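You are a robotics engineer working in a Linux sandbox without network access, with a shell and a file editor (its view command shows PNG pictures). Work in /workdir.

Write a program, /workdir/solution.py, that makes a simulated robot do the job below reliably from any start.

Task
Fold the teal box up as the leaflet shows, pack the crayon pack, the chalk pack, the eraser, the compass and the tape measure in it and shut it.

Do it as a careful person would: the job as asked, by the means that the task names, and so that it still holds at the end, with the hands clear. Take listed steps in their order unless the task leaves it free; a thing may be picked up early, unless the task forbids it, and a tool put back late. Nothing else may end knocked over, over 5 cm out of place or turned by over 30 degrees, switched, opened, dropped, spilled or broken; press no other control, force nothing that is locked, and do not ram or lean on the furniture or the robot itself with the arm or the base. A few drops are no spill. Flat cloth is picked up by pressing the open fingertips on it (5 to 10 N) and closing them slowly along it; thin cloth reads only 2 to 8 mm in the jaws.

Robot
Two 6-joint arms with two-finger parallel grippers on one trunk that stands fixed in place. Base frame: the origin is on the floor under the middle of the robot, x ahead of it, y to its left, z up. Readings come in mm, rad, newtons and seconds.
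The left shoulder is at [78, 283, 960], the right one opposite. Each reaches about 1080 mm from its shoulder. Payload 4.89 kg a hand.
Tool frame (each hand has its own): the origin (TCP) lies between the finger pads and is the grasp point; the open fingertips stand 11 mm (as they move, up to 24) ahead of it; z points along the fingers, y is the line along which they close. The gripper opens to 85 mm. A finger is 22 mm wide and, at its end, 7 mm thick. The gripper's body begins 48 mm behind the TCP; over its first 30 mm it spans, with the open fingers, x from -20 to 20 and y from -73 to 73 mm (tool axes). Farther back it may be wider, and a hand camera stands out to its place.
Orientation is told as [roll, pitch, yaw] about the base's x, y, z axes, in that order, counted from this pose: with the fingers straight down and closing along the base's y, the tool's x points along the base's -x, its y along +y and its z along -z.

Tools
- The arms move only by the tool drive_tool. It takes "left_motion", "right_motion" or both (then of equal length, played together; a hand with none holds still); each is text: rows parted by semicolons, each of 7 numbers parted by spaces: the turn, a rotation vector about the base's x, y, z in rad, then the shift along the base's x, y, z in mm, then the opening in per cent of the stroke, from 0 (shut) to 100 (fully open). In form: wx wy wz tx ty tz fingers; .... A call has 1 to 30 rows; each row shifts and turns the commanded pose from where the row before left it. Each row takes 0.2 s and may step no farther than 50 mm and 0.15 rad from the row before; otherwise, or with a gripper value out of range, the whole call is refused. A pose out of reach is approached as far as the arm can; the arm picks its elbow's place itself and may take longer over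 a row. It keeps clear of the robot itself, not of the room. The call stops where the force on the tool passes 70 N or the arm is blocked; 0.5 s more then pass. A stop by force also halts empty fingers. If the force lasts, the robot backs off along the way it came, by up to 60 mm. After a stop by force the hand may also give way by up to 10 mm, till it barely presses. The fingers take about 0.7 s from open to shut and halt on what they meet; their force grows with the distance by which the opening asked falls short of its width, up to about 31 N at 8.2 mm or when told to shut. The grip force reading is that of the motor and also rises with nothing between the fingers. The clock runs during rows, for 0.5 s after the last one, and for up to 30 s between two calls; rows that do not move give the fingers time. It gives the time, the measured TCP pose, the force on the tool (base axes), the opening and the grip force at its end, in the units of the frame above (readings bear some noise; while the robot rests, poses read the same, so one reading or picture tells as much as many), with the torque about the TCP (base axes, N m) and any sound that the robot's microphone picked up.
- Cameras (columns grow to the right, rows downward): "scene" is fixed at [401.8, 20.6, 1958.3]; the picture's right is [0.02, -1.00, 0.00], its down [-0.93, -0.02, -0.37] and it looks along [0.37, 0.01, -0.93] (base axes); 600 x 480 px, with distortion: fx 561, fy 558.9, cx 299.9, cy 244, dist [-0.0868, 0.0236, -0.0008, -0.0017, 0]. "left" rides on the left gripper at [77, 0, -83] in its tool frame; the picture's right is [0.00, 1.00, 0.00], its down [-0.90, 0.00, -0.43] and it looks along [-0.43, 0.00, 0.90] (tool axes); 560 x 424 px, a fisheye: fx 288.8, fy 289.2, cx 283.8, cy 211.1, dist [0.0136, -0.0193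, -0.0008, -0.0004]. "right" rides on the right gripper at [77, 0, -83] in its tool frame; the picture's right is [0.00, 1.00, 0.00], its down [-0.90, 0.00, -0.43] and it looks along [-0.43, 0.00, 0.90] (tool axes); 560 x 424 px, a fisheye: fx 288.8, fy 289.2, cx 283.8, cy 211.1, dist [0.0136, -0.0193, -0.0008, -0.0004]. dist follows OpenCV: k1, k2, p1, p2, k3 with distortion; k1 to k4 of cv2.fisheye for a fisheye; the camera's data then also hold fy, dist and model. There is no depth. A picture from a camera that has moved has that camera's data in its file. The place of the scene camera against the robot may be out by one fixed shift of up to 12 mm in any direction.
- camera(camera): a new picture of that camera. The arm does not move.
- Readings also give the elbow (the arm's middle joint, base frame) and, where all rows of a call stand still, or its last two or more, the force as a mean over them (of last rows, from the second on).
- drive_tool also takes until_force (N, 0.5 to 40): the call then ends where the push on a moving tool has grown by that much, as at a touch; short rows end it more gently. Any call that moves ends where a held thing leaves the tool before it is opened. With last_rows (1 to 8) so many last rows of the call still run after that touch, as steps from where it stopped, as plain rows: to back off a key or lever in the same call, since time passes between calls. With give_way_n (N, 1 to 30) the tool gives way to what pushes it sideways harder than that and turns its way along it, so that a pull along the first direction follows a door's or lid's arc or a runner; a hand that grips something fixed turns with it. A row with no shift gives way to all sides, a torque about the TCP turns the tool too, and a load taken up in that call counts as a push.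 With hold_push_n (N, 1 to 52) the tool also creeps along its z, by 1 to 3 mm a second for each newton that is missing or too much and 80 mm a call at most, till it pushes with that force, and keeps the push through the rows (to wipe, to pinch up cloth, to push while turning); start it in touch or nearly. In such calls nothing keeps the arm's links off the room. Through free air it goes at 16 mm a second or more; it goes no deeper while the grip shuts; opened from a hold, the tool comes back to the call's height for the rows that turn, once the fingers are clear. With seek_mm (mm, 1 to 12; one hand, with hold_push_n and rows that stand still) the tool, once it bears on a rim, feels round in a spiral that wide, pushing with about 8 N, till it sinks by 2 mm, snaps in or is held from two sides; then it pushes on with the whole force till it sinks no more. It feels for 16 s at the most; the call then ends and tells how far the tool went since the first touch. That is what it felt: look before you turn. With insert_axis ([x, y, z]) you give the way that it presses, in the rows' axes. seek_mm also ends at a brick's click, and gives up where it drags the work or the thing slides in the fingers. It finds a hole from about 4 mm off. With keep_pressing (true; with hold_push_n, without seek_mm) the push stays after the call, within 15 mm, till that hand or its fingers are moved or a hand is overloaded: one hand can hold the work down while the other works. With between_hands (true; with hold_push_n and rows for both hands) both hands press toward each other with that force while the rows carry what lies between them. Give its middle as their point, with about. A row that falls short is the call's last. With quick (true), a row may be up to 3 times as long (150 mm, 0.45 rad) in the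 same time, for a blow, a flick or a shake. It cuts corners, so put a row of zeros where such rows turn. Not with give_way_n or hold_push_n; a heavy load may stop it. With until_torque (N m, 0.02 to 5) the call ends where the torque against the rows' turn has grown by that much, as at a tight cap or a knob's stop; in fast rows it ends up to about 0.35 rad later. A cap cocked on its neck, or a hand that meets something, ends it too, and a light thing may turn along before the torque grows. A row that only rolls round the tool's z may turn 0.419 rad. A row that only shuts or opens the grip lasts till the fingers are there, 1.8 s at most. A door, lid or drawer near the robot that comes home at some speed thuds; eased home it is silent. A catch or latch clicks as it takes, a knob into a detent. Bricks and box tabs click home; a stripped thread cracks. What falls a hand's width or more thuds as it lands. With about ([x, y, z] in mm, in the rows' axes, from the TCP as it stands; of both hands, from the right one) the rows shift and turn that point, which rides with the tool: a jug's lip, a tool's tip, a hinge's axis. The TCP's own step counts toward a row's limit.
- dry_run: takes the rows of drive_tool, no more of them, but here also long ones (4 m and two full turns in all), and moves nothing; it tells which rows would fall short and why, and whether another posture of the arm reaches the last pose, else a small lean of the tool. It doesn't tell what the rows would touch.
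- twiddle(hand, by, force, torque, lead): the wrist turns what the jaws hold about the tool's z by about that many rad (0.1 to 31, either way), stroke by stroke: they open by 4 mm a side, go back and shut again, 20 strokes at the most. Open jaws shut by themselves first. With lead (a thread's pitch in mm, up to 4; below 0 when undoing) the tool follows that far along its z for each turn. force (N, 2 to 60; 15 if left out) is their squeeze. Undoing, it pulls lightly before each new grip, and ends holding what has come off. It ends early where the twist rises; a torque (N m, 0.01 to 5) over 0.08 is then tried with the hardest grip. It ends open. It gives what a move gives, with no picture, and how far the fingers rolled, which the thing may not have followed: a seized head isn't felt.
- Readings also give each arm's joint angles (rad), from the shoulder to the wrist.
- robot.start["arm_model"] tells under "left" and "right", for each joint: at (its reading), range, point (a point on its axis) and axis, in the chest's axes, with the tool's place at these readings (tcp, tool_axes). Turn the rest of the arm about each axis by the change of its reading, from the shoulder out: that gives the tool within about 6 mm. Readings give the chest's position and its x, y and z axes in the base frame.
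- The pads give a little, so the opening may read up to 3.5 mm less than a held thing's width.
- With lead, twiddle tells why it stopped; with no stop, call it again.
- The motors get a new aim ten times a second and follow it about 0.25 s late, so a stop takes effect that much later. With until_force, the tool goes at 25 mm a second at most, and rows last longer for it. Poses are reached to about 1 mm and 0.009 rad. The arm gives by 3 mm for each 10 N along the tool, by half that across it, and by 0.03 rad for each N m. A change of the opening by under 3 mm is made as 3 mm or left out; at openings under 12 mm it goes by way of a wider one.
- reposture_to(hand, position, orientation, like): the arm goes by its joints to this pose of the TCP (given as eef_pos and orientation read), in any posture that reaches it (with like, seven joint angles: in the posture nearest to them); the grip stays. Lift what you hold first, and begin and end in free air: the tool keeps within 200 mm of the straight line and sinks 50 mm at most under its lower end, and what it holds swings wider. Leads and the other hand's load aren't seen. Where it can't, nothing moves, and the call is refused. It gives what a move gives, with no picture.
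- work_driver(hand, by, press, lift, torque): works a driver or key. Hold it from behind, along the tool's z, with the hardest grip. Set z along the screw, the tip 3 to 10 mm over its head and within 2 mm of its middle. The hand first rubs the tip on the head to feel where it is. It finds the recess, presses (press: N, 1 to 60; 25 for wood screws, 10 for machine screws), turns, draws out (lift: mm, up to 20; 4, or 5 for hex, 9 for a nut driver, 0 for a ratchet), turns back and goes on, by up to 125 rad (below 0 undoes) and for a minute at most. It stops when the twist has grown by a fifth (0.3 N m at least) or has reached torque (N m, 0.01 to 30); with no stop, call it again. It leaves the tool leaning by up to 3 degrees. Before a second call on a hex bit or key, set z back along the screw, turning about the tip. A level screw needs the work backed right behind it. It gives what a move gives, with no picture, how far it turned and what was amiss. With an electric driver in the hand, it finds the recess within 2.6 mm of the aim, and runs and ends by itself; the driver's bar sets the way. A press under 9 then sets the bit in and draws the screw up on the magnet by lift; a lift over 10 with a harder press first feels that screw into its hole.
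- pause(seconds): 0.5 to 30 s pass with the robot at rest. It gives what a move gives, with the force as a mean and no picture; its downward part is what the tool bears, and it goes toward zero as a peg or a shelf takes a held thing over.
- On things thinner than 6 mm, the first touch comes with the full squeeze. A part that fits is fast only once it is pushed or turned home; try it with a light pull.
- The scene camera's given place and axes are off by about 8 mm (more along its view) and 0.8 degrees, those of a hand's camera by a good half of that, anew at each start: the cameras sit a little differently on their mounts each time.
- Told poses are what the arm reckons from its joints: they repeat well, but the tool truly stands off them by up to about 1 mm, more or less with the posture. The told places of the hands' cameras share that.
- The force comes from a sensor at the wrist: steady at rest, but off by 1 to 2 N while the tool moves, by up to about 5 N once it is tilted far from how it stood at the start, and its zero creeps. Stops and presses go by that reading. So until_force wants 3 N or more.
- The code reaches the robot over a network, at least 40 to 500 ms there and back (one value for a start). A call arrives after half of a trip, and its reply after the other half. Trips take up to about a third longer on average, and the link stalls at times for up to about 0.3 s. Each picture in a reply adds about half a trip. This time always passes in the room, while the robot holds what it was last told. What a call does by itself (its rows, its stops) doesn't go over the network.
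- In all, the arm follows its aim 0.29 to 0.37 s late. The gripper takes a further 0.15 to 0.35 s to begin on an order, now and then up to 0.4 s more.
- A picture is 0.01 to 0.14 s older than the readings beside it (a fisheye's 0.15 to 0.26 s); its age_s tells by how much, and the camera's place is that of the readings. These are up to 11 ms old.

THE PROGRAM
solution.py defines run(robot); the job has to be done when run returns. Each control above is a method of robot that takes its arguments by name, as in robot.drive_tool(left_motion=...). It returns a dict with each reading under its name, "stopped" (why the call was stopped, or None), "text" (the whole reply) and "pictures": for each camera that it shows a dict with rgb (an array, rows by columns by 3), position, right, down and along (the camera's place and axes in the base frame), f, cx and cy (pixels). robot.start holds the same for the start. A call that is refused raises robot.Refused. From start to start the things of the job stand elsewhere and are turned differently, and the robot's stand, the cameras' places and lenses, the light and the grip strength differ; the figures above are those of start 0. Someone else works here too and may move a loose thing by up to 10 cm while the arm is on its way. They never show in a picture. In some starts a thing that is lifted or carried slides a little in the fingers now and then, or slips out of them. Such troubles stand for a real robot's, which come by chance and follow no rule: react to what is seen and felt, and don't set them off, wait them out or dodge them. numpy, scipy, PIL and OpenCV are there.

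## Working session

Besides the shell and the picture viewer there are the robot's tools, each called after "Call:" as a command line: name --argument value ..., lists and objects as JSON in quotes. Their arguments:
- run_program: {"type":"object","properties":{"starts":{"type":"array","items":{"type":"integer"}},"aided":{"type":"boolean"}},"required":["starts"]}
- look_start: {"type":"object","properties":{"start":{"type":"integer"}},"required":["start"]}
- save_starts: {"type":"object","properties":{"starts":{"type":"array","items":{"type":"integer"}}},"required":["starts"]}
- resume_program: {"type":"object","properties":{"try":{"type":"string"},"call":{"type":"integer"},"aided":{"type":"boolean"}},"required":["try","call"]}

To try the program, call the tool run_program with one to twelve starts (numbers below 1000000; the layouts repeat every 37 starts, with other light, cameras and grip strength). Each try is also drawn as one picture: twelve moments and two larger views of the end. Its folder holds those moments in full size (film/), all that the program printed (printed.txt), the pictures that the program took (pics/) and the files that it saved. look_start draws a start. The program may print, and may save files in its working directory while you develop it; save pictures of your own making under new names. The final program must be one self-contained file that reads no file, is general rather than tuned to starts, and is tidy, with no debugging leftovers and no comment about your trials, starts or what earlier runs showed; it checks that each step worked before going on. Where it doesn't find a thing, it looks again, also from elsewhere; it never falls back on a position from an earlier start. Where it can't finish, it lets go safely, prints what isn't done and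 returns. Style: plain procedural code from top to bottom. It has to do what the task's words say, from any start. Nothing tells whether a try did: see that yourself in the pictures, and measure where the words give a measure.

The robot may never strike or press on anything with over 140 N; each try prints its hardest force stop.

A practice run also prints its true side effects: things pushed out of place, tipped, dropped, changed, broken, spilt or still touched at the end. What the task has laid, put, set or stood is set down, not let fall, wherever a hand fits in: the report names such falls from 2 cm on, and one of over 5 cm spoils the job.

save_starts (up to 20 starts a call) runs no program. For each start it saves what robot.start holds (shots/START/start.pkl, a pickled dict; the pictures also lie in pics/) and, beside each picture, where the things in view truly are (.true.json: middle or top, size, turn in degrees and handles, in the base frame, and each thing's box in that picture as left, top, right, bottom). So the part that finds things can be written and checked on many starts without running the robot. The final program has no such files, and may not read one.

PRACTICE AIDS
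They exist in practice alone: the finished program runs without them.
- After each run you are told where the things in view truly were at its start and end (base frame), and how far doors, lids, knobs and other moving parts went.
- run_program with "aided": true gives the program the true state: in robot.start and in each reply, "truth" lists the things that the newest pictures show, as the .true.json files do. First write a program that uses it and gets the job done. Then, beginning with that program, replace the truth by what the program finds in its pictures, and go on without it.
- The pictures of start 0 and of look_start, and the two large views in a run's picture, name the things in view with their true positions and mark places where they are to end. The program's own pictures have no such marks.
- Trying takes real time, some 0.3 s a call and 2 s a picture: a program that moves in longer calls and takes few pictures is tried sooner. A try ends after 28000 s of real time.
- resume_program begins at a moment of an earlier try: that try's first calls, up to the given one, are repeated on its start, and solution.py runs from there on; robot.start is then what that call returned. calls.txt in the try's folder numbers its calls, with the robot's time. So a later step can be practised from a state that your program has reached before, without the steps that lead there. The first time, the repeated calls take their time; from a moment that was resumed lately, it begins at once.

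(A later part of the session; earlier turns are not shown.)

View /workdir/v/a.png

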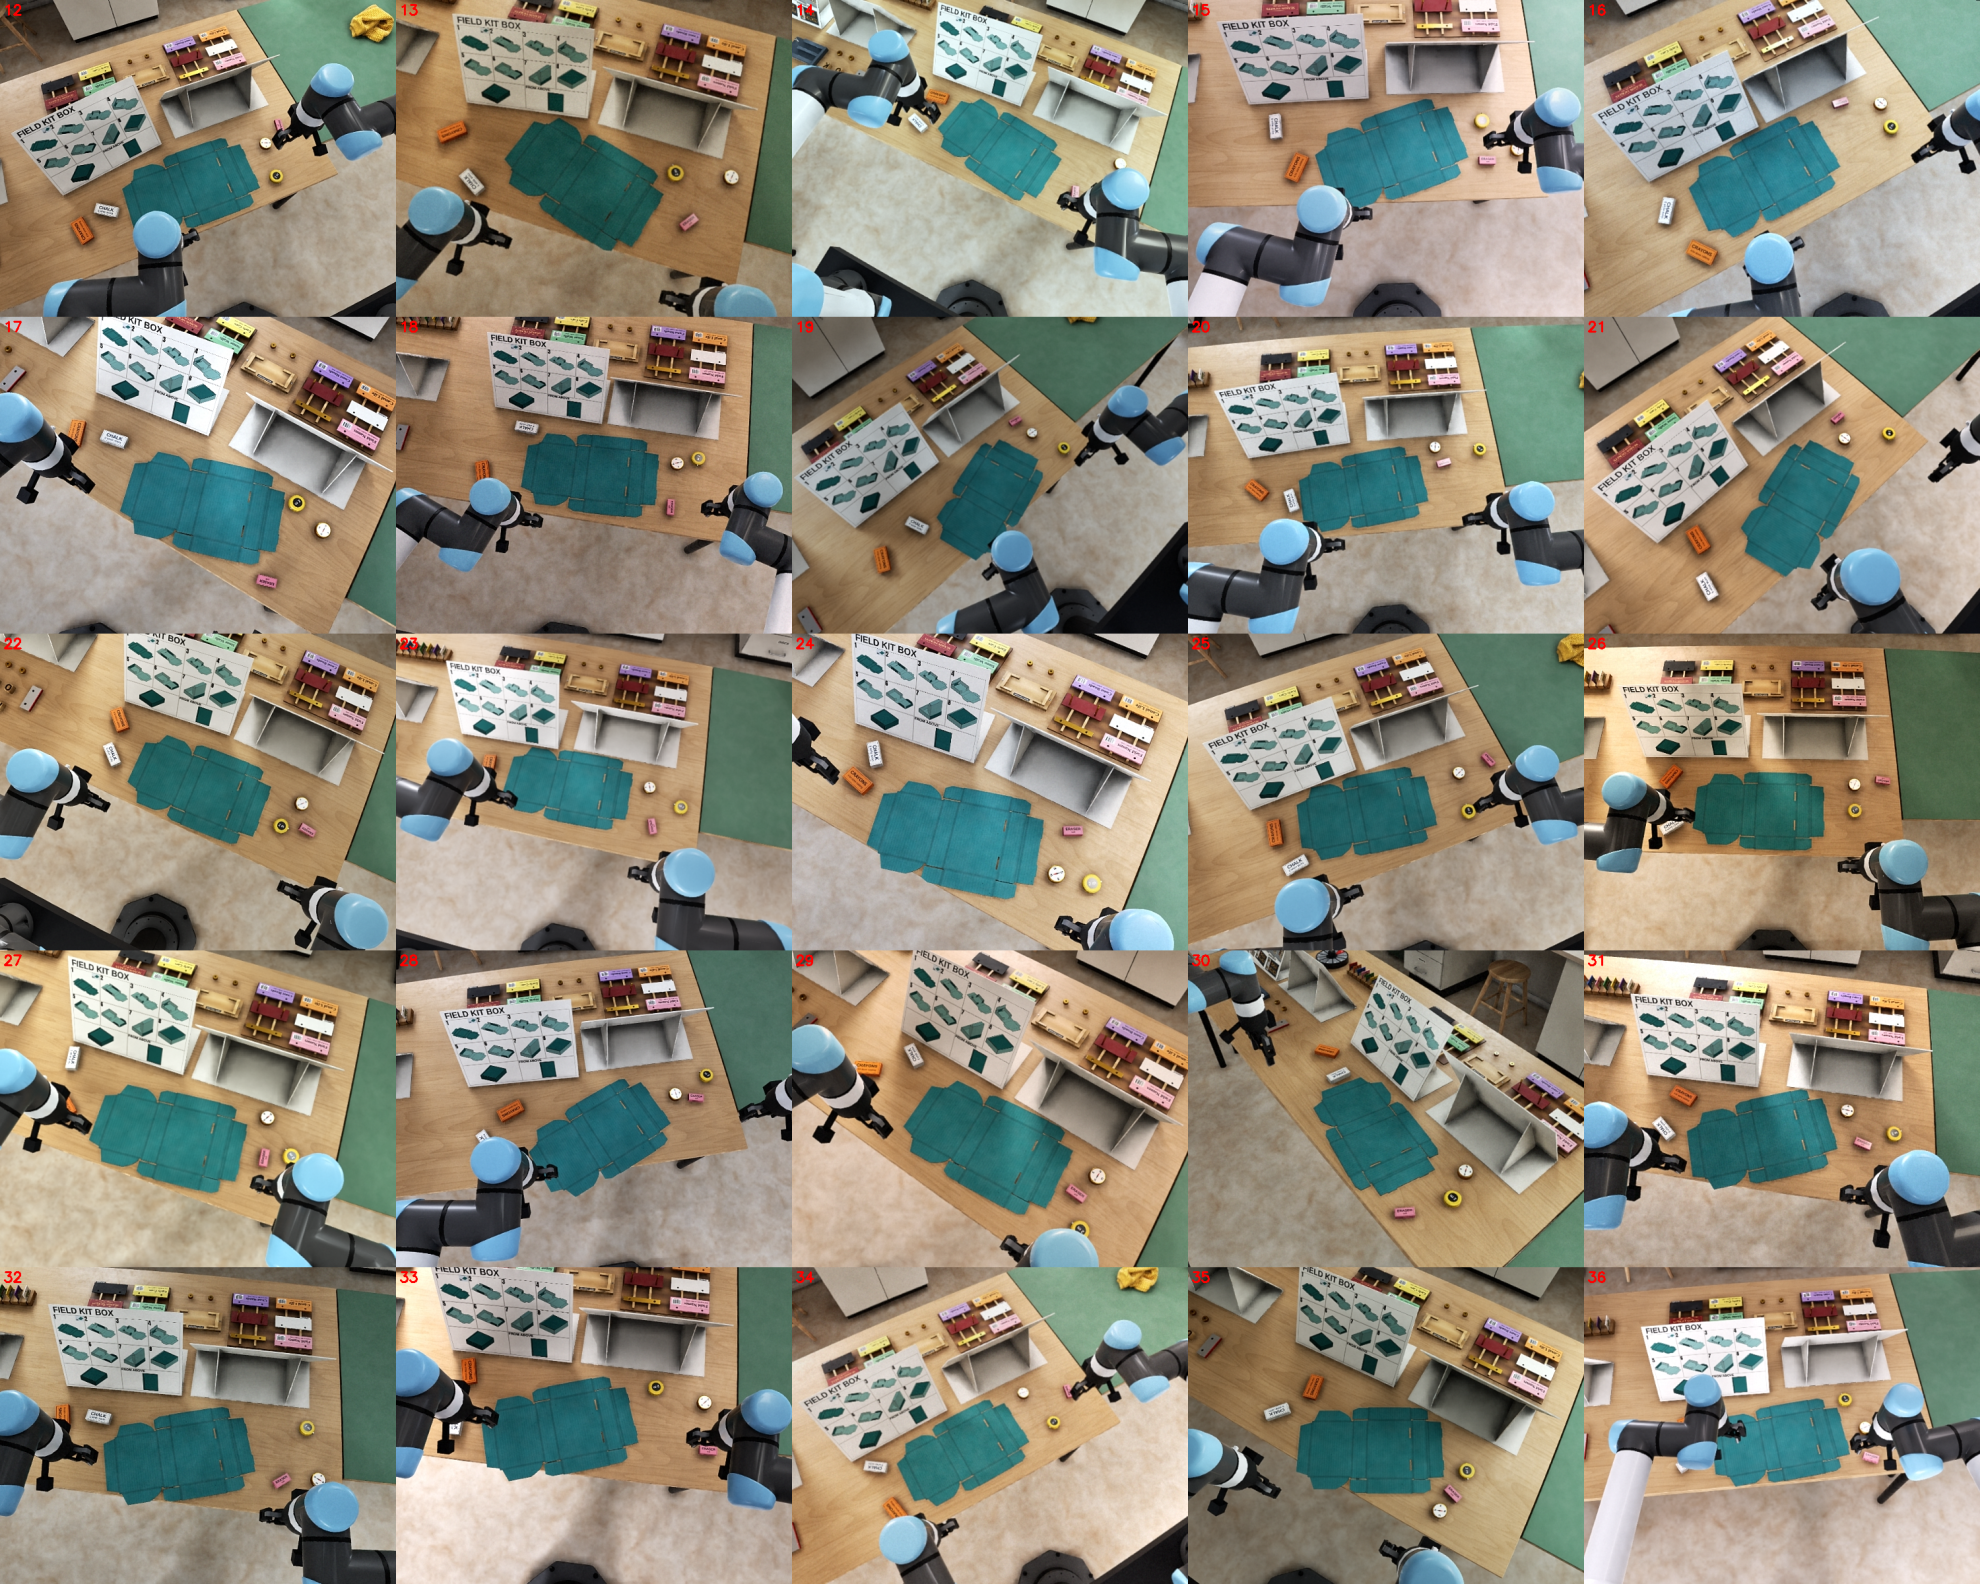

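```bash
cd /workdir; cat > dev/geo.py <<'E'
import json,pickle,numpy as np,collections
def truth(i):
    T={}
    for c in ('scene','left','right'):
        for t in json.load(open(f'/workdir/shots/{i}/pics/000_{c}.true.json'))['things']: T[t['name']]=t
    return T
if __name__=='__main__':
    acc=collections.defaultdict(lambda:collections.defaultdict(list))
    for i in range(37):
        T=truth(i); b=T['teal box inside']; 
        a=np.radians(b['yaw'])
        c=np.array(b['top'][:2])
        if 'teal box lid flap' in T:
            d=np.array(T['teal box lid flap']['centre'][:2])-c; a=np.arctan2(d[1],d[0])-np.pi/2
        R=np.array([[np.cos(a),np.sin(a)],[-np.sin(a),np.cos(a)]])
        for n,t in T.items():
            if n.startswith('teal'):
                for k in ('centre','pivot'):
                    if k in t: acc[n][k].append(np.r_[R@(np.array(t[k][:2])-c),t[k][2]])
                if 'handles' in t: acc[n]['h'].append(np.r_[R@(np.array(t['handles'][0][:2])-c),0])
                if 'axis' in t: acc[n]['axis'].append(np.r_[R@np.array(t['axis'][:2]),0]); acc[n]['so'].append(t['shut_open'])
    for n in acc:
        print(n,len(acc[n]['centre']),{k:np.round(np.median(v,0),1).tolist() for k,v in acc[n].items() if len(v)})
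    print(truth(1))
E
python3 dev/geo.py
python3 -c "
import pickle
for i in range(37):
    s=pickle.load(open(f'/workdir/shots/{i}/start.pkl','rb'))
    print(i,s['left_eef_pos'],s['left_orientation'],s['right_eef_pos'],s['right_orientation'],s['chest position'],s['pictures']['scene']['position'],s['pictures']['scene']['f'],s['pictures']['left']['f'], s['left_joint angles'][4:], s['right_joint angles'][4:])
"
```

```text
teal box 37 {'centre': [0.1, -2.0, 741.0]}
teal box lid flap 34 {'centre': [0.0, 285.7, 741.0], 'pivot': [0.0, 266.0, 741.0], 'h': [-0.0, 298.0, 0.0], 'axis': [1.0, 0.0, 0.0], 'so': [90.0, 0.0]}
teal box right lid wing 13 {'centre': [115.4, 197.6, 741.0], 'pivot': [97.0, 194.6, 741.0], 'h': [129.3, 208.4, 0.0], 'axis': [-0.0, -1.0, 0.0], 'so': [90.0, 0.0]}
teal box lid 35 {'centre': [0.1, 194.8, 741.0], 'pivot': [-0.1, 123.0, 741.0], 'axis': [1.0, 0.0, 0.0], 'so': [90.0, 0.0]}
teal box left lid wing 35 {'centre': [-115.3, 197.5, 741.0], 'pivot': [-97.1, 194.7, 741.0], 'h': [-129.1, 208.7, 0.0], 'axis': [-0.0, 1.0, 0.0], 'so': [90.0, 0.0]}
teal box right back ear 6 {'centre': [125.2, 98.5, 741.0], 'pivot': [126.4, 71.4, 741.0], 'h': [121.2, 118.9, 0.0], 'axis': [1.0, -0.0, 0.0], 'so': [90.0, 0.0]}
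teal box back wall 26 {'centre': [-0.0, 99.2, 741.0], 'pivot': [0.1, 75.0, 741.0], 'axis': [1.0, 0.0, 0.0], 'so': [90.0, 0.0]}
teal box left back ear 35 {'centre': [-125.4, 98.6, 741.0], 'pivot': [-126.2, 71.6, 741.0], 'h': [-115.7, 118.9, 0.0], 'axis': [1.0, 0.0, 0.0], 'so': [90.0, 0.0]}
teal box right front ear 4 {'centre': [125.7, -104.5, 741.0], 'pivot': [126.1, -75.1, 741.0], 'h': [121.1, -127.4, 0.0], 'axis': [-1.0, -0.0, 0.0], 'so': [90.0, 0.0]}
teal box right side 1 {'centre': [125.9, -2.0, 741.0], 'pivot': [101.1, -1.7, 741.0], 'axis': [0.0, -1.0, 0.0], 'so': [90.0, 0.0]}
teal box front wall 16 {'centre': [0.1, -102.6, 741.0], 'pivot': [-0.0, -78.2, 741.0], 'axis': [-1.0, -0.0, 0.0], 'so': [90.0, 0.0]}
teal box wall top 28 {'centre': [-0.1, -129.7, 741.0], 'pivot': [0.1, -126.2, 741.0], 'axis': [-1.0, -0.0, 0.0], 'so': [90.0, 0.0]}
teal box inner wall 29 {'centre': [0.1, -156.8, 741.0], 'pivot': [0.0, -133.0, 741.0], 'h': [0.1, -172.2, 0.0], 'axis': [-1.0, -0.0, 0.0], 'so': [90.0, 0.0]}
teal box left front ear 34 {'centre': [-125.5, -104.1, 741.0], 'pivot': [-126.1, -74.8, 741.0], 'h': [-115.8, -126.8, 0.0], 'axis': [-1.0, -0.0, 0.0], 'so': [90.0, 0.0]}
teal box left side 28 {'centre': [-125.6, -1.5, 741.0], 'pivot': [-101.4, -1.6, 741.0], 'axis': [-0.0, 1.0, 0.0], 'so': [90.0, 0.0]}
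{'teal box': {'name': 'teal box', 'centre': [757.0, 161.0, 741.0], 'size': [203.0, 153.0, 3.0], 'yaw': 167.0, 'tilt': 0, 'foot_top_z': [740.0, 743.0], 'box': [404, 202, 495, 303]}, 'crayon pack': {'name': 'crayon pack', 'centre': [825.0, 525.0, 749.0], 'size': [90.0, 46.0, 18.0], 'yaw': -99.0, 'tilt': 0, 'foot_top_z': [740.0, 758.0], 'box': [529, 257, 558, 283]}, 'teal box inside': {'name': 'teal box inside', 'top': [756.0, 159.0, 743.0], 'size': [176.0, 116.0], 'yaw': 167.0}, 'chalk pack': {'name': 'chalk pack', 'centre': [751.0, 432.0, 750.0], 'size': [84.0, 36.0, 20.0], 'yaw': 9.0, 'tilt': 0, 'foot_top_z': [740.0, 760.0], 'box': [523, 230, 546, 267]}, 'eraser': {'name': 'eraser', 'centre': [909.0, -176.0, 748.0], 'size': [56.0, 26.0, 17.0], 'yaw': -11.0, 'tilt': 0, 'foot_top_z': [740.0, 757.0], 'box': [270, 311, 288, 335]}, 'compass': {'name': 'compass', 'centre': [835.0, -229.0, 748.0], 'size': [48.0, 48.0, 17.0], 'yaw': -98.0, 'tilt': 0, 'foot_top_z': [740.0, 757.0], 'box': [238, 285, 264, 308]}, 'tape measure': {'name': 'tape measure', 'centre': [680.0, -302.0, 749.0], 'size': [54.0, 50.0, 19.0], 'yaw': -136.0, 'tilt': 0, 'foot_top_z': [740.0, 759.0], 'box': [189, 211, 219, 242]}, 'teal box right front ear': {'name': 'teal box right front ear', 'centre': [658.0, 290.0, 741.0], 'handles': [[668.0, 311.0, 741.0]], 'moves': 'turns', 'axis': [0.97, -0.23, 0.0], 'pivot': [651.0, 261.0, 741.0], 'now': -0.0, 'shut_open': [90.0, 0.0], 'box': [495, 199, 518, 224]}, 'teal box right side': {'name': 'teal box right side', 'centre': [634.0, 190.0, 741.0], 'moves': 'turns', 'axis': [0.23, 0.97, 0.0], 'pivot': [658.0, 184.0, 741.0], 'now': 0.0, 'shut_open': [90.0, 0.0], 'box': [441, 178, 504, 221]}, 'teal box front wall': {'name': 'teal box front wall', 'centre': [780.0, 259.0, 741.0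], 'moves': 'turns', 'axis': [0.97, -0.23, 0.0], 'pivot': [774.0, 235.0, 741.0], 'now': -0.0, 'shut_open': [90.0, 0.0], 'box': [451, 219, 509, 302]}, 'teal box right back ear': {'name': 'teal box right back ear', 'centre': [611.0, 92.0, 741.0], 'handles': [[611.0, 71.0, 741.0]], 'moves': 'turns', 'axis': [-0.97, 0.23, 0.0], 'pivot': [617.0, 119.0, 741.0], 'now': 0.0, 'shut_open': [90.0, 0.0], 'box': [417, 173, 452, 202]}, 'teal box wall top': {'name': 'teal box wall top', 'centre': [786.0, 286.0, 741.0], 'moves': 'turns', 'axis': [0.97, -0.23, 0.0], 'pivot': [785.0, 282.0, 741.0], 'now': -0.0, 'shut_open': [90.0, 0.0], 'box': [466, 226, 510, 299]}, 'teal box inner wall': {'name': 'teal box inner wall', 'centre': [792.0, 312.0, 741.0], 'handles': [[796.0, 327.0, 741.0]], 'moves': 'turns', 'axis': [0.97, -0.23, 0.0], 'pivot': [787.0, 289.0, 741.0], 'now': 0.0, 'shut_open': [90.0, 0.0], 'box': [468, 225, 521, 301]}, 'teal box back wall': {'name': 'teal box back wall', 'centre': [733.0, 63.0, 741.0], 'moves': 'turns', 'axis': [-0.97, 0.23, 0.0], 'pivot': [739.0, 86.0, 741.0], 'now': -0.0, 'shut_open': [90.0, 0.0], 'box': [375, 196, 440, 289]}, 'teal box lid flap': {'name': 'teal box lid flap', 'centre': [690.0, -119.0, 741.0], 'handles': [[687.0, -131.0, 741.0]], 'moves': 'turns', 'axis': [-0.97, 0.23, 0.0], 'pivot': [695.0, -99.0, 741.0], 'now': 0.0, 'shut_open': [90.0, 0.0], 'box': [289, 181, 341, 274]}, 'teal box right lid wing': {'name': 'teal box right lid wing', 'centre': [598.0, -6.0, 741.0], 'handles': [[582.0, -14.0, 741.0]], 'moves': 'turns', 'axis': [0.23, 0.97, 0.0], 'pivot': [617.0, -8.0, 741.0], 'now': 0.0, 'shut_open': [90.0, 0.0], 'box': [345, 157, 416, 198]}}
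0 [716.4, 369.2, 1008.7] [0.0, 0.0, 0.0] [392.9, -610.9, 1004.2] [0.0, 0.002, 0.0] [0.1, -0.1, 960.0] [ 401.8   20.6 1958.3] 561.0 288.8 [1.829, 1.571, -0.127] [1.89, 1.571, -0.876]
1 [587.5, 285.9, 992.8] [0.0, -0.002, 0.0] [534.6, -168.0, 1080.1] [0.0, 0.0, 0.0] [0.0, 0.1, 960.0] [ 485.6  263.7 1817.4] 495.3 288.8 [1.953, 1.571, 0.0] [1.728, 1.571, 0.236]
2 [671.5, 242.0, 1043.1] [0.0, 0.0, 0.0] [512.2, -326.2, 1001.7] [0.0, 0.0, 0.0] [-0.0, 0.0, 959.9] [ 515.2 -668.3 1460.4] 442.4 288.8 [1.768, 1.571, 0.072] [1.939, 1.571, -0.089]
3 [543.4, 137.1, 1034.2] [0.0, -0.002, -0.003] [621.8, -306.3, 1050.0] [0.0, 0.0, 0.0] [-0.0, -0.0, 960.0] [ 340.5  -23.2 2152.7] 592.5 288.8 [1.841, 1.571, 0.284] [1.792, 1.571, -0.037]
4 [693.0, 272.9, 972.1] [0.0, 0.0, 0.0] [579.5, -199.8, 1063.0] [0.0, 0.0, 0.0] [0.1, -0.1, 960.1] [ 473.9 -203.9 1794.9] 546.9 288.8 [1.925, 1.571, 0.021] [1.765, 1.571, 0.161]
5 [537.3, 160.3, 985.5] [0.001, 0.0, 0.0] [627.5, -283.1, 1074.5] [0.0, 0.002, 0.0] [-0.0, -0.2, 959.9] [ 474.8  528.3 1685.6] 464.0 288.8 [1.97, 1.573, 0.25] [1.724, 1.571, 0.005]
6 [552.2, 248.4, 993.6] [0.0, 0.0, 0.0] [689.3, -284.6, 988.7] [0.0, 0.0, 0.0] [-0.1, -0.1, 960.1] [ 534.8  -34.8 1842.9] 472.7 288.8 [1.957, 1.571, 0.075] [1.894, 1.571, 0.002]
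7 [542.4, 289.5, 1007.1] [0.0, 0.0, 0.0] [689.6, -308.2, 1045.3] [0.0, 0.0, 0.0] [-0.0, 0.2, 959.8] [ 537.4  254.8 1847.1] 489.2 288.8 [1.925, 1.571, -0.007] [1.761, 1.571, -0.035]
8 [614.5, 236.6, 1030.0] [0.0, 0.0, 0.0] [537.0, -253.5, 999.4] [0.0, 0.002, 0.0] [0.2, 0.1, 960.1] [ 521.8  112.3 1827.7] 481.9 288.8 [1.838, 1.571, 0.087] [1.943, 1.571, 0.066]
9 [582.7, 283.0, 987.7] [0.0, 0.0, 0.0] [651.1, -244.5, 971.7] [0.0, 0.0, 0.0] [0.2, -0.2, 960.1] [ 299.6 -402.3 1552. ] 537.2 288.8 [1.965, 1.571, 0.007] [1.958, 1.571, 0.07]
10 [380.2, 638.1, 974.6] [0.0, 0.0, 0.0] [574.1, -169.4, 1035.4] [0.0, 0.0, 0.0] [0.2, -0.0, 960.1] [ 393.5  -23.9 1905.8] 558.9 288.8 [1.984, 1.571, -0.951] [1.831, 1.571, 0.216]
11 [593.2, 233.3, 1073.4] [0.0, 0.0, -0.002] [676.9, -342.0, 1021.3] [0.0, 0.0, 0.002] [0.2, 0.0, 959.9] [ 446.2  -55.5 1794.9] 563.3 288.8 [1.737, 1.571, 0.096] [1.833, 1.571, -0.093]
12 [544.4, 131.7, 1031.3] [0.0, 0.0, 0.0] [693.7, -297.0, 1038.7] [0.0, -0.002, 0.0] [0.0, -0.1, 960.0] [ 455.9   82.6 1806.4] 444.4 288.8 [1.845, 1.571, 0.297] [1.773, 1.571, -0.017]
13 [548.3, 113.6, 980.5] [0.0, 0.002, -0.002] [538.0, -362.6, 1043.7] [0.0, 0.0, -0.002] [0.0, 0.1, 960.0] [ 503.6 -164.9 1833.2] 546.1 288.8 [1.965, 1.571, 0.325] [1.826, 1.571, -0.161]
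14 [646.6, 406.5, 1046.1] [0.0, 0.002, 0.0] [584.1, -126.9, 1015.9] [0.0, 0.0, 0.0] [-0.2, -0.0, 960.1] [ 369.5   36.3 1770.2] 423.8 288.8 [1.794, 1.571, -0.208] [1.862, 1.571, 0.284]
15 [538.5, 155.9, 1013.7] [0.0, -0.002, 0.0] [714.4, -275.9, 978.6] [0.0, 0.0, 0.0] [-0.1, -0.0, 959.9] [ 498.2   59.  1837.4] 504.4 288.8 [1.897, 1.571, 0.257] [1.89, 1.571, 0.016]
16 [549.2, 111.7, 1001.9] [0.0, -0.002, -0.002] [589.8, -375.2, 991.3] [0.0, -0.002, 0.0] [0.1, 0.0, 960.2] [ 539.3   94.8 1814.9] 495.6 288.8 [1.913, 1.571, 0.328] [1.962, 1.569, -0.171]
17 [626.1, 152.2, 1061.6] [-0.002, -0.002, 0.0] [508.0, -352.3, 1035.8] [-0.001, 0.0, 0.0] [-0.1, -0.2, 959.8] [ 554.3 -205.3 1817.2] 536.4 288.8 [1.733, 1.569, 0.225] [1.843, 1.573, -0.15]
18 [549.8, 109.8, 1060.7] [0.0, 0.0, 0.0] [661.1, -444.3, 1033.0] [0.002, 0.0, 0.0] [-0.0, -0.1, 960.0] [ 389.9 -140.9 2102.9] 592.5 288.8 [1.763, 1.571, 0.332] [1.82, 1.569, -0.265]
19 [549.2, 112.9, 994.5] [0.0, 0.0, 0.0] [608.7, -301.7, 1022.8] [0.0, 0.0, 0.0] [0.0, 0.0, 959.9] [ 537.5  173.9 1823.4] 421.5 288.8 [1.93, 1.571, 0.326] [1.868, 1.571, -0.028]
20 [532.7, 173.3, 1068.7] [0.0, 0.0, 0.0] [570.1, -284.5, 1034.7] [0.0, 0.0, 0.0] [-0.1, 0.0, 959.9] [ 482.     5.6 1837.5] 438.9 288.8 [1.758, 1.571, 0.227] [1.847, 1.571, 0.003]
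21 [540.2, 150.0, 1080.1] [0.0, 0.0, 0.0] [553.9, -264.4, 1070.8] [0.0, 0.0, 0.0] [0.2, 0.0, 960.0] [ 597.   263.2 1799.9] 467.2 288.8 [1.724, 1.571, 0.267] [1.756, 1.571, 0.044]
22 [542.0, 294.7, 1031.9] [0.0, 0.0, 0.0] [549.3, -295.6, 1046.6] [0.0, 0.0, 0.0] [0.0, 0.0, 959.9] [ 538.9  -26.5 1817.4] 461.6 288.8 [1.859, 1.571, -0.019] [1.819, 1.571, -0.019]
23 [616.1, 205.8, 1038.6] [0.0, 0.0, 0.0] [498.2, -257.1, 1059.2] [0.0, 0.0, 0.0] [-0.1, 0.1, 960.0] [ 443.4 -116.6 1805.4] 446.0 288.8 [1.808, 1.571, 0.141] [1.782, 1.571, 0.065]
24 [652.6, 264.5, 1074.9] [-0.002, 0.0, 0.002] [619.4, -389.4, 1008.1] [0.0, 0.0, 0.0] [-0.0, -0.1, 960.0] [ 512.9 -228.9 1775.2] 563.3 288.8 [1.707, 1.569, 0.037] [1.906, 1.571, -0.187]
25 [543.4, 137.1, 1067.7] [0.0, 0.0, 0.0] [637.3, -355.8, 986.1] [0.0, 0.0, 0.0] [0.0, 0.1, 960.0] [ 500.3   21.6 1827.6] 469.8 288.8 [1.754, 1.571, 0.288] [1.948, 1.571, -0.122]
26 [662.4, 257.5, 1007.1] [0.0, 0.002, 0.0] [536.4, -265.2, 1036.5] [0.004, 0.0, 0.002] [-0.1, 0.0, 959.9] [ 492.7  -56.8 1837.2] 452.2 288.8 [1.862, 1.571, 0.047] [1.847, 1.567, 0.04]
27 [627.2, 222.2, 1040.9] [0.0, 0.0, 0.0] [640.1, -301.1, 990.9] [0.0, 0.0, 0.0] [0.1, -0.0, 960.3] [ 495.3 -146.5 1799. ] 517.8 288.8 [1.799, 1.571, 0.112] [1.93, 1.571, -0.026]
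28 [608.0, 220.1, 1025.3] [0.0, 0.0, 0.0] [690.2, -410.8, 1008.4] [-0.002, 0.0, 0.0] [-0.1, 0.0, 960.3] [ 499.6   70.3 1800.4] 462.3 288.8 [1.85, 1.571, 0.119] [1.859, 1.571, -0.199]
29 [602.3, 98.0, 1036.1] [0.0, 0.0, 0.0] [559.6, -352.0, 1036.4] [0.0, 0.0, 0.0] [0.0, 0.1, 960.0] [ 499.1 -286.2 1769.6] 542.7 288.8 [1.789, 1.571, 0.321] [1.847, 1.571, -0.134]
30 [603.1, 300.5, 1040.9] [0.0, 0.002, 0.0] [391.8, -604.2, 1023.9] [0.0, 0.0, -0.001] [-0.1, 0.1, 960.1] [ 339.6 -605.6 1773.5] 592.5 288.8 [1.822, 1.571, -0.026] [1.831, 1.571, -0.866]
31 [565.5, 382.3, 1032.5] [0.0, 0.0, -0.002] [550.2, -107.2, 1055.0] [0.0, 0.0, 0.0] [-0.1, 0.0, 959.9] [ 423.1   60.5 1787.9] 486.8 288.8 [1.855, 1.571, -0.194] [1.777, 1.571, 0.335]
32 [623.0, 262.3, 1067.8] [0.0, 0.0, 0.0] [543.1, -256.2, 1028.3] [0.0, 0.002, 0.0] [0.1, -0.0, 959.7] [ 455.4  -59.6 1837.8] 515.6 288.8 [1.744, 1.571, 0.042] [1.864, 1.571, 0.061]
33 [648.2, 233.0, 1061.7] [0.0, 0.0, 0.0] [671.5, -336.1, 1007.1] [0.0, 0.002, -0.002] [-0.0, -0.0, 960.0] [ 467.6  -64.2 1826.6] 523.0 288.8 [1.737, 1.571, 0.089] [1.869, 1.571, -0.08]
34 [534.1, 301.9, 1020.4] [0.0, 0.0, 0.0] [702.2, -310.8, 989.8] [0.0, 0.0, 0.0] [0.0, -0.0, 959.9] [ 473.7  180.  1813.2] 436.9 288.8 [1.888, 1.571, -0.033] [1.883, 1.571, -0.038]
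35 [539.8, 150.5, 1015.0] [0.0, 0.0, 0.0] [564.3, -249.7, 1070.7] [0.0, 0.0, 0.0] [-0.0, -0.1, 960.0] [ 588.9 -163.2 1762. ] 469.8 288.8 [1.89, 1.571, 0.265] [1.752, 1.571, 0.072]
36 [638.3, 201.8, 1059.5] [0.0, 0.0, 0.0] [565.1, -215.3, 1081.3] [0.0, 0.0, -0.002] [-0.1, -0.0, 959.9] [ 212.2   70.5 2081.3] 592.5 288.8 [1.744, 1.571, 0.143] [1.724, 1.571, 0.138]
```

```bash
cd /workdir; cat > dev/cam.py <<'E'
import numpy as np, cv2
def project(pic, P):
    P=np.asarray(P,float); d=P-np.array(pic['position'])
    x=d@np.array(pic['right']); y=d@np.array(pic['down']); z=d@np.array(pic['along'])
    k=pic['dist']
    if pic['model']=='fisheye':
        r=np.hypot(x,y)+1e-9; th=np.arctan2(r,z); t2=th*th
        s=th*(1+t2*(k[0]+t2*(k[1]+t2*(k[2]+t2*k[3]))))/r
        u,v=x*s,y*s
    else:
        a,b=x/z,y/z; r2=a*a+b*b; s=1+r2*(k[0]+r2*(k[1]+r2*k[4]))
        u=a*s+2*k[2]*a*b+k[3]*(r2+2*a*a); v=b*s+k[2]*(r2+2*b*b)+2*k[3]*a*b
    return np.stack([pic['cx']+pic['f']*u,pic['cy']+pic['fy']*v],-1)
def rect(pic,c,a,xr,yr,res,z=743):
    xs=np.arange(xr[0],xr[1],res); ys=np.arange(yr[0],yr[1],res)
    X,Y=np.meshgrid(xs,ys,indexing='ij')
    P=np.stack([c[0]+X*np.cos(a)-Y*np.sin(a),c[1]+X*np.sin(a)+Y*np.cos(a),np.full_like(X,z)],-1)
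    uv=project(pic,P).astype(np.float32)
    return cv2.remap(pic['rgb'],uv[...,0],uv[...,1],cv2.INTER_CUBIC)
E
cat > dev/avg.py <<'E'
import sys; sys.path.insert(0,'dev')
from cam import *; from geo import truth; import pickle
acc=[];ref=None
for i in [0,10,11,13,17,22,24,27,29,31,32,33,35,4,6,7,15,16,25,34,26]:
    s=pickle.load(open(f'shots/{i}/start.pkl','rb')); T=truth(i)
    b=T['teal box inside']; c=np.array(b['top'][:2]); a=np.radians(b['yaw'])
    if 'teal box lid flap' in T:
        d=np.array(T['teal box lid flap']['centre'][:2])-c; a=np.arctan2(d[1],d[0])-np.pi/2
    im=rect(s['pictures']['scene'],c,a,(-180.,180),(-220.,340),1/3).astype(np.float32)
    g=(im[...,1]+im[...,2])/2-im[...,0]; g=np.clip(g/ (im.sum(-1)+30)*5,-.5,.5)
    if ref is None: ref=g
    W=np.eye(3,dtype=np.float32)
    for sg in (25,8,2):
        try: _,W=cv2.findTransformECC(cv2.GaussianBlur(ref,(0,0),sg),cv2.GaussianBlur(g,(0,0),sg),W,cv2.MOTION_HOMOGRAPHY,(3,30,1e-5))
        except Exception as e: print(e)
    acc.append((im,W))
Wm=np.mean([W for _,W in acc],0)
out=np.median([cv2.warpPerspective(im,W@np.linalg.inv(Wm),im.shape[1::-1],flags=cv2.INTER_LINEAR|cv2.WARP_INVERSE_MAP).astype(np.uint8) for im,W in acc],0)
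out=np.clip(out*1.5,0,255).astype(np.uint8)[...,::-1].copy()
cv2.imwrite('v/blank_raw.png',out)
for y in range(-220,340,20):
    cv2.line(out,((y+220)*3,0),((y+220)*3,12),(0,0,0),1); cv2.putText(out,str(y),((y+220)*3-12,26),0,0.4,(0,0,0),1)
for x in range(-180,180,20):
    cv2.line(out,(0,(x+180)*3),(12,(x+180)*3),(0,0,0),1); cv2.putText(out,str(x),(14,(x+180)*3+4),0,0.4,(0,0,0),1)
cv2.imwrite('v/a.png',out)
E
python3 dev/avg.py
```

```text
(no output)
```

View /workdir/v/a.png

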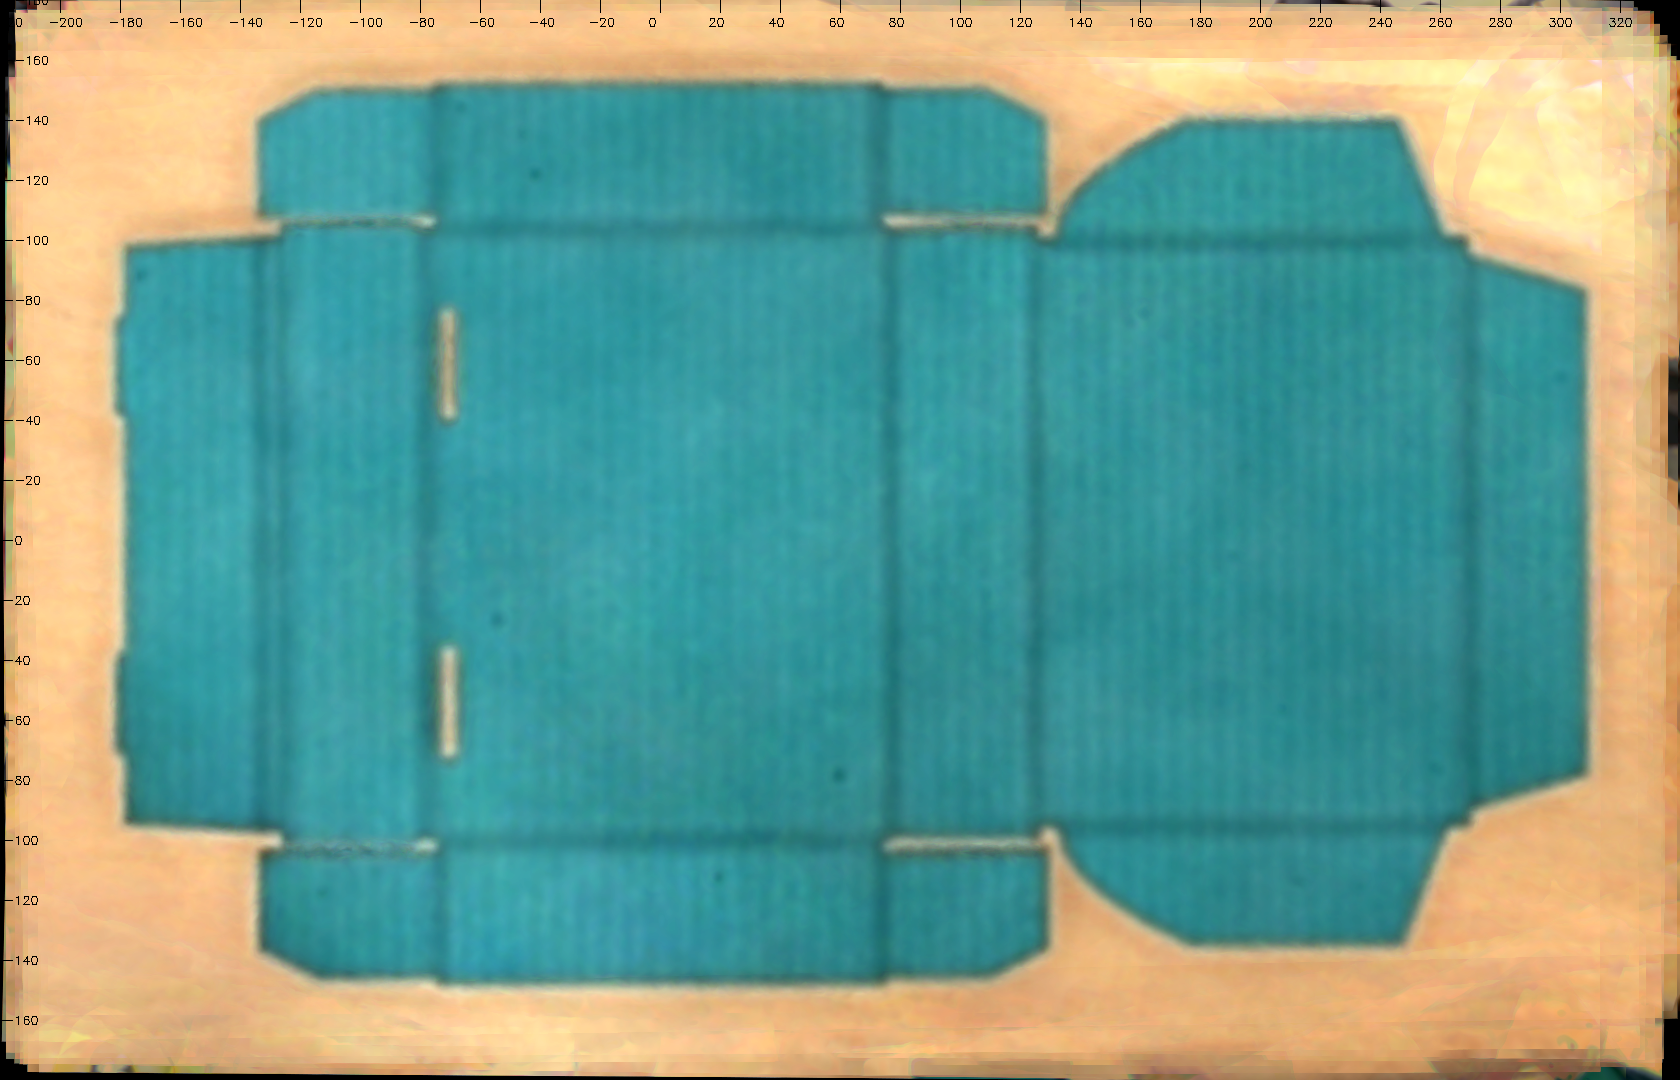

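```bash
cd /workdir; cat > solution.py <<'E'
import numpy as np, cv2, time, os, sys
from scipy.spatial.transform import Rotation as Rot
R0=np.diag([-1.,1,-1])
def pose(r,h): return np.array(r[h+'_eef_pos']), Rot.from_euler('xyz',r[h+'_orientation']).as_matrix()@R0
def run(robot):
    print(os.getcwd(), os.listdir('.'), os.path.exists('/workdir/dev'), [m for m in dir(robot) if not m.startswith('_')])
    st=[robot.start]
    def go(h,p,eul,g=100,**kw):
        p0,Ra=pose(st[0],h); Rb=Rot.from_euler('xyz',eul).as_matrix()@R0
        w=Rot.from_matrix(Rb@Ra.T).as_rotvec(); d=np.array(p)-p0
        n=int(max(np.linalg.norm(d)/40,np.linalg.norm(w)/.14))+1
        t=time.time()
        r=robot.drive_tool(**{h+'_motion':';'.join([' '.join(f'{x:.4f}' for x in [*w/n,*d/n,g])]*n)},**kw)
        print('real',time.time()-t,list(r.keys()),list(r['pictures'])); print(r['text']); st[0]=r
    go('left',[900,200,1000],[0,-0.7,0])
    t=time.time(); r=robot.camera(camera='left'); print(time.time()-t, r.keys(), r['text'])
    go('left',[1000,270,1000],[0,-0.7,0])
    r=robot.camera(camera='left')
    go('left',[700,150,950],[0,0,np.pi/2],0)
    go('right',[700,-100,950],[-1.1,0,0],0)
    go('right',[700,-100,950],[0,-1.0,np.pi/2],0)
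    r=robot.camera(camera='right')
    r=robot.camera(camera='scene')
    print(r['truth'])
E

```

```text
(no output)
```

Call:
run_program --starts '[3]' --aided true

```text
start 3: the program ran to its end; ended at 17 s after 9 calls; force stops 0; side effects: none; picture: runs/003_start3/film.png
truly, at the start (base frame, mm): teal box middle [812.0, -67.0, 741.0], turned 0.0 degrees; crayon pack middle [844.0, 332.0, 749.0], turned 158.0 degrees; teal box inside top [812.0, -66.0, 743.0], turned 0.0 degrees; chalk pack middle [738.0, 352.0, 750.0], turned -94.0 degrees; eraser middle [911.0, -321.0, 748.0], turned -29.0 degrees; compass middle [814.0, -328.0, 748.0], turned 69.0 degrees; tape measure middle [950.0, -482.0, 749.0], turned -7.0 degrees; teal box left lid wing middle [698.0, 132.0, 741.0], turned to 0.0 degrees (shut 90.0, open 0.0); teal box left back ear middle [687.0, 33.0, 741.0], turned to 0.0 degrees (shut 90.0, open 0.0); teal box left front ear middle [686.0, -169.0, 741.0], turned to -0.0 degrees (shut 90.0, open 0.0); teal box inner wall middle [811.0, -223.0, 741.0], turned to -0.0 degrees (shut 90.0, open 0.0); teal box wall top middle [811.0, -196.0, 741.0], turned to -0.0 degrees (shut 90.0, open 0.0); teal box left side middle [686.0, -67.0, 741.0], turned to 0.0 degrees (shut 90.0, open 0.0); teal box front wall middle [811.0, -168.0, 741.0], turned to -0.0 degrees (shut 90.0, open 0.0); teal box lid middle [813.0, 129.0, 741.0], turned to 0.0 degrees (shut 90.0, open 0.0); teal box lid flap middle [813.0, 220.0, 741.0], turned to 0.0 degrees (shut 90.0, open 0.0)
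truly, at the end (base frame, mm): teal box middle [812.0, -67.0, 741.0], turned 0.0 degrees; crayon pack middle [844.0, 332.0, 749.0], turned 158.0 degrees; teal box inside top [812.0, -66.0, 743.0], turned 0.0 degrees; chalk pack middle [738.0, 352.0, 750.0], turned -94.0 degrees; eraser middle [911.0, -321.0, 748.0], turned -29.0 degrees; tape measure middle [950.0, -482.0, 749.0], turned -7.0 degrees; teal box left lid wing middle [698.0, 132.0, 741.0], turned to 0.0 degrees (shut 90.0, open 0.0); teal box left side middle [686.0, -67.0, 741.0], turned to 0.0 degrees (shut 90.0, open 0.0); teal box left front ear middle [686.0, -169.0, 741.0], turned to -0.0 degrees (shut 90.0, open 0.0); teal box lid middle [813.0, 129.0, 741.0], turned to 0.0 degrees (shut 90.0, open 0.0); teal box left back ear middle [687.0, 33.0, 741.0], turned to 0.0 degrees (shut 90.0, open 0.0); teal box front wall middle [811.0, -168.0, 741.0], turned to -0.0 degrees (shut 90.0, open 0.0); teal box lid flap middle [813.0, 220.0, 741.0], turned to 0.0 degrees (shut 90.0, open 0.0); teal box wall top middle [811.0, -196.0, 741.0], turned to -0.0 degrees (shut 90.0, open 0.0); teal box back wall middle [812.0, 33.0, 741.0], turned to -0.0 degrees (shut 90.0, open 0.0); teal box inner wall middle [811.0, -223.0, 741.0], turned to -0.0 degrees (shut 90.0, open 0.0)
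truly, parts that move: teal box left lid wing turns from 90 (shut) to 0 (open) degrees: 0 at the start, 0 to 0 on the way, 0 at the end; teal box left back ear turns from 90 (shut) to 0 (open) degrees: 0 at the start, 0 to 0 on the way, 0 at the end; teal box left front ear turns from 90 (shut) to 0 (open) degrees: -0 at the start, -0 to -0 on the way, -0 at the end; teal box inner wall turns from 90 (shut) to 0 (open) degrees: -0 at the start, -0 to -0 on the way, -0 at the end; teal box wall top turns from 90 (shut) to 0 (open) degrees: -0 at the start, -0 to -0 on the way, -0 at the end; teal box left side turns from 90 (shut) to 0 (open) degrees: 0 at the start, 0 to 0 on the way, 0 at the end; teal box front wall turns from 90 (shut) to 0 (open) degrees: -0 at the start, -0 to -0 on the way, -0 at the end; teal box lid turns from 90 (shut) to 0 (open) degrees: 0 at the start, 0 to 0 on the way, 0 at the end
': 'teal box inside', 'top': [812.0, -66.0, 743.0], 'size': [176.0, 116.0], 'yaw': 0.0}, {'name': 'chalk pack', 'centre': [738.0, 352.0, 750.0], 'size': [84.0, 36.0, 20.0], 'yaw': -94.0, 'tilt': 0, 'foot_top_z': [740.0, 760.0]}, {'name': 'eraser', 'centre': [911.0, -321.0, 748.0], 'size': [56.0, 26.0, 17.0], 'yaw': -29.0, 'tilt': 0, 'foot_top_z': [740.0, 757.0]}, {'name': 'tape measure', 'centre': [950.0, -482.0, 749.0], 'size': [54.0, 50.0, 19.0], 'yaw': -7.0, 'tilt': 0, 'foot_top_z': [740.0, 759.0]}, {'name': 'teal box left lid wing', 'centre': [698.0, 132.0, 741.0], 'handles': [[684.0, 144.0, 741.0]], 'moves': 'turns', 'axis': [0.01, 1.0, 0.0], 'pivot': [716.0, 129.0, 741.0], 'now': 0.0, 'shut_open': [90.0, 0.0]}, {'name': 'teal box left side', 'centre': [686.0, -67.0, 741.0], 'moves': 'turns', 'axis': [0.01, 1.0, 0.0], 'pivot': [710.0, -67.0, 741.0], 'now':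 0.0, 'shut_open': [90.0, 0.0]}, {'name': 'teal box left front ear', 'centre': [686.0, -169.0, 741.0], 'handles': [[695.0, -192.0, 741.0]], 'moves': 'turns', 'axis': [-1.0, 0.01, 0.0], 'pivot': [685.0, -140.0, 741.0], 'now': -0.0, 'shut_open': [90.0, 0.0]}, {'name': 'teal box lid', 'centre': [813.0, 129.0, 741.0], 'moves': 'turns', 'axis': [1.0, -0.01, 0.0], 'pivot': [812.0, 57.0, 741.0], 'now': 0.0, 'shut_open': [90.0, 0.0]}, {'name': 'teal box left back ear', 'centre': [687.0, 33.0, 741.0], 'handles': [[697.0, 54.0, 741.0]], 'moves': 'turns', 'axis': [1.0, -0.01, 0.0], 'pivot': [686.0, 6.0, 741.0], 'now': 0.0, 'shut_open': [90.0, 0.0]}, {'name': 'teal box front wall', 'centre': [811.0, -168.0, 741.0], 'moves': 'turns', 'axis': [-1.0, 0.01, 0.0], 'pivot': [811.0, -144.0, 741.0], 'now': -0.0, 'shut_open': [90.0, 0.0]}, {'name': 'teal box lid flap', 'centre': [813.0, 220.0, 741.0], 'handles': [[813.0, 232.0, 741.0]], 'moves': 'turns', 'axis': [1.0, -0.01, 0.0], 'pivot': [813.0, 200.0, 741.0], 'now': 0.0, 'shut_open': [90.0, 0.0]}, {'name': 'teal box wall top', 'centre': [811.0, -196.0, 741.0], 'moves': 'turns', 'axis': [-1.0, 0.01, 0.0], 'pivot': [811.0, -192.0, 741.0], 'now': -0.0, 'shut_open': [90.0, 0.0]}, {'name': 'teal box back wall', 'centre': [812.0, 33.0, 741.0], 'moves': 'turns', 'axis': [1.0, -0.01, 0.0], 'pivot': [812.0, 9.0, 741.0], 'now': -0.0, 'shut_open': [90.0, 0.0]}, {'name': 'teal box inner wall', 'centre': [811.0, -223.0, 741.0], 'handles': [[811.0, -238.0, 741.0]], 'moves': 'turns', 'axis': [-1.0, 0.01, 0.0], 'pivot': [811.0, -199.0, 741.0], 'now': -0.0, 'shut_open': [90.0, 0.0]}]
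```

```bash
cd /workdir; ls -R runs/003_start3; cat runs/003_start3/calls.txt; cut -c1-400 runs/003_start3/printed.txt | head -70
```

```text
runs/003_start3:
calls.txt
film
film.png
pics
printed.txt
solution.py

runs/003_start3/film:
00_0s.png
01_0s.png
02_5s.png
03_5s.png
04_5s.png
05_12s.png
06_12s.png
07_17s.png
08_17s.png
09_17s.png
10_17s.png
11_17s.png

runs/003_start3/pics:
000_left.json
000_left.png
000_right.json
000_right.png
000_scene.json
000_scene.png
002_left.json
002_left.png
004_left.json
004_left.png
010_right.json
010_right.png
011_scene.json
011_scene.png
1 2.8 s drive_tool
2 3.1 s camera
3 4.9 s drive_tool
4 5.2 s camera
5 8.9 s drive_tool
6 11.8 s drive_tool
7 16.4 s drive_tool
8 16.7 s camera
9 17.1 s camera
/workdir/runs/003_start3 ['.link', 'solution.py', 'printed.txt', 'pics'] True ['Refused', 'start']
real 3.0857698917388916 ['stopped', 'text', 'clock', 'left_eef_pos', 'left_orientation', 'left_ft_force', 'left_wrist_torque', 'left_opening', 'left_gripper_force', 'left_joint angles', 'left_elbow', 'right_eef_pos', 'right_orientation', 'right_ft_force', 'right_wrist_torque', 'right_opening', 'right_gripper_force', 'right_joint angles', 'right_elbow', "left joints allow a turn about the tool's z 
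clock: 2.8
left_eef_pos: [900.1, 200.8, 1000.5]
left_orientation: [-0.002, -0.7, 0.0]
left_ft_force: [1.3, 1.4, 1.4]
left_wrist_torque: [-0.18, 0.31, -0.12]
left_opening: 85.2
left_gripper_force: 0.0
left_joint angles: [0.122, 0.698, 0.0, 1.306, 2.698, 1.646, 0.093]
left_elbow: [330.2, 379.8, 1286.0]
right_eef_pos: [621.8, -306.4, 1050.1]
right_orientation: [-0.002, 0.0, 0.0]
right_ft_force: [0.1, 0.2, -0.4]
right_wrist_torque: [-0.03, 0.02, 0.0]
right_opening: 85.2
right_gripper_force: 0.0
right_joint angles: [-0.037, 0.176, 0.0, 1.616, 1.794, 1.573, -0.037]
right_elbow: [135.2, -415.9, 1377.9]
left joints allow a turn about the tool's z of: [3.142, -2.967]
chest position: [-0.0, -0.0, 960.0]
chest axes: [[1.0, -0.0001, 0.0], [0.0001, 1.0, 0.0], [0.0, 0.0, 1.0]]
2.262028455734253 dict_keys(['stopped', 'text', 'taken', 'truth', 'pictures']) taken
real 2.138150215148926 ['stopped', 'text', 'clock', 'left_eef_pos', 'left_orientation', 'left_ft_force', 'left_wrist_torque', 'left_opening', 'left_gripper_force', 'left_joint angles', 'left_elbow', 'right_eef_pos', 'right_orientation', 'right_ft_force', 'right_wrist_torque', 'right_opening', 'right_gripper_force', 'right_joint angles', 'right_elbow', "left joints allow a turn about the tool's z o
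clock: 4.9
left_eef_pos: [1000.3, 269.2, 1000.0]
left_orientation: [-0.003, -0.7, 0.0]
left_ft_force: [1.1, 1.5, 0.9]
left_wrist_torque: [-0.2, 0.25, -0.14]
left_opening: 85.2
left_gripper_force: 0.0
left_joint angles: [0.021, 0.901, 0.0, 0.939, 2.539, 1.58, 0.016]
left_elbow: [393.0, 405.9, 1224.0]
right_eef_pos: [621.8, -306.3, 1050.0]
right_orientation: [-0.002, 0.0, 0.0]
right_ft_force: [0.2, 0.2, 0.4]
right_wrist_torque: [-0.04, 0.04, 0.02]
right_opening: 85.2
right_gripper_force: 0.0
right_joint angles: [-0.037, 0.176, 0.0, 1.616, 1.794, 1.573, -0.037]
right_elbow: [135.2, -415.9, 1377.9]
left joints allow a turn about the tool's z of: [2.967, -2.967]
chest position: [-0.0, -0.0, 960.0]
chest axes: [[1.0, 0.0, 0.0], [0.0, 1.0, 0.0001], [0.0, -0.0001, 1.0]]
real 5.760791301727295 ['stopped', 'text', 'clock', 'left_eef_pos', 'left_orientation', 'left_ft_force', 'left_wrist_torque', 'left_opening', 'left_gripper_force', 'left_joint angles', 'left_elbow', 'right_eef_pos', 'right_orientation', 'right_ft_force', 'right_wrist_torque', 'right_opening', 'right_gripper_force', 'right_joint angles', 'right_elbow', "left joints allow a turn about the tool's z o
clock: 8.9
left_eef_pos: [699.8, 150.0, 950.5]
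left_orientation: [0.002, -0.002, 1.578]
left_ft_force: [0.5, 0.6, 0.0]
left_wrist_torque: [-0.08, 0.08, -0.02]
left_opening: 0.0
left_gripper_force: 24.7
left_joint angles: [0.206, 0.527, 0.0, 1.393, 1.918, 1.573, 1.782]
left_elbow: [268.0, 369.9, 1327.0]
right_eef_pos: [621.9, -306.3, 1050.0]
right_orientation: [0.0, 0.0, 0.0]
right_ft_force: [-0.2, 0.5, -0.1]
right_wrist_torque: [-0.09, -0.02, 0.0]
right_opening: 85.2
right_gripper_force: 0.0
right_joint angles: [-0.037, 0.176, 0.0, 1.616, 1.792, 1.571, -0.037]
right_elbow: [135.2, -415.9, 1377.9]
left joints allow a turn about the tool's z of: [4.712, -1.222]
chest position: [-0.0, -0.0, 960.0]
chest axes: [[1.0, 0.0, -0.0001], [0.0, 1.0, 0.0], [0.0001, 0.0, 1.0]]
real 4.403039216995239 ['stopped', 'text', 'clock', 'left_eef_pos', 'left_orientation', 'left_ft_force', 'left_wrist_torque', 'left_opening', 'left_gripper_force', 'left_joint angles', 'left_elbow', 'right_eef_pos', 'right_orientation', 'right_ft_force', 'right_wrist_torque', 'right_opening', 'right_gripper_force', 'right_joint angles', 'right_elbow', 'right hand out of reach, approached as far as
clock: 11.8
left_eef_pos: [700.0, 149.8, 950.3]
left_orientation: [0.003, -0.002, 1.576]
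left_ft_force: [0.0, 0.3, 0.2]
```

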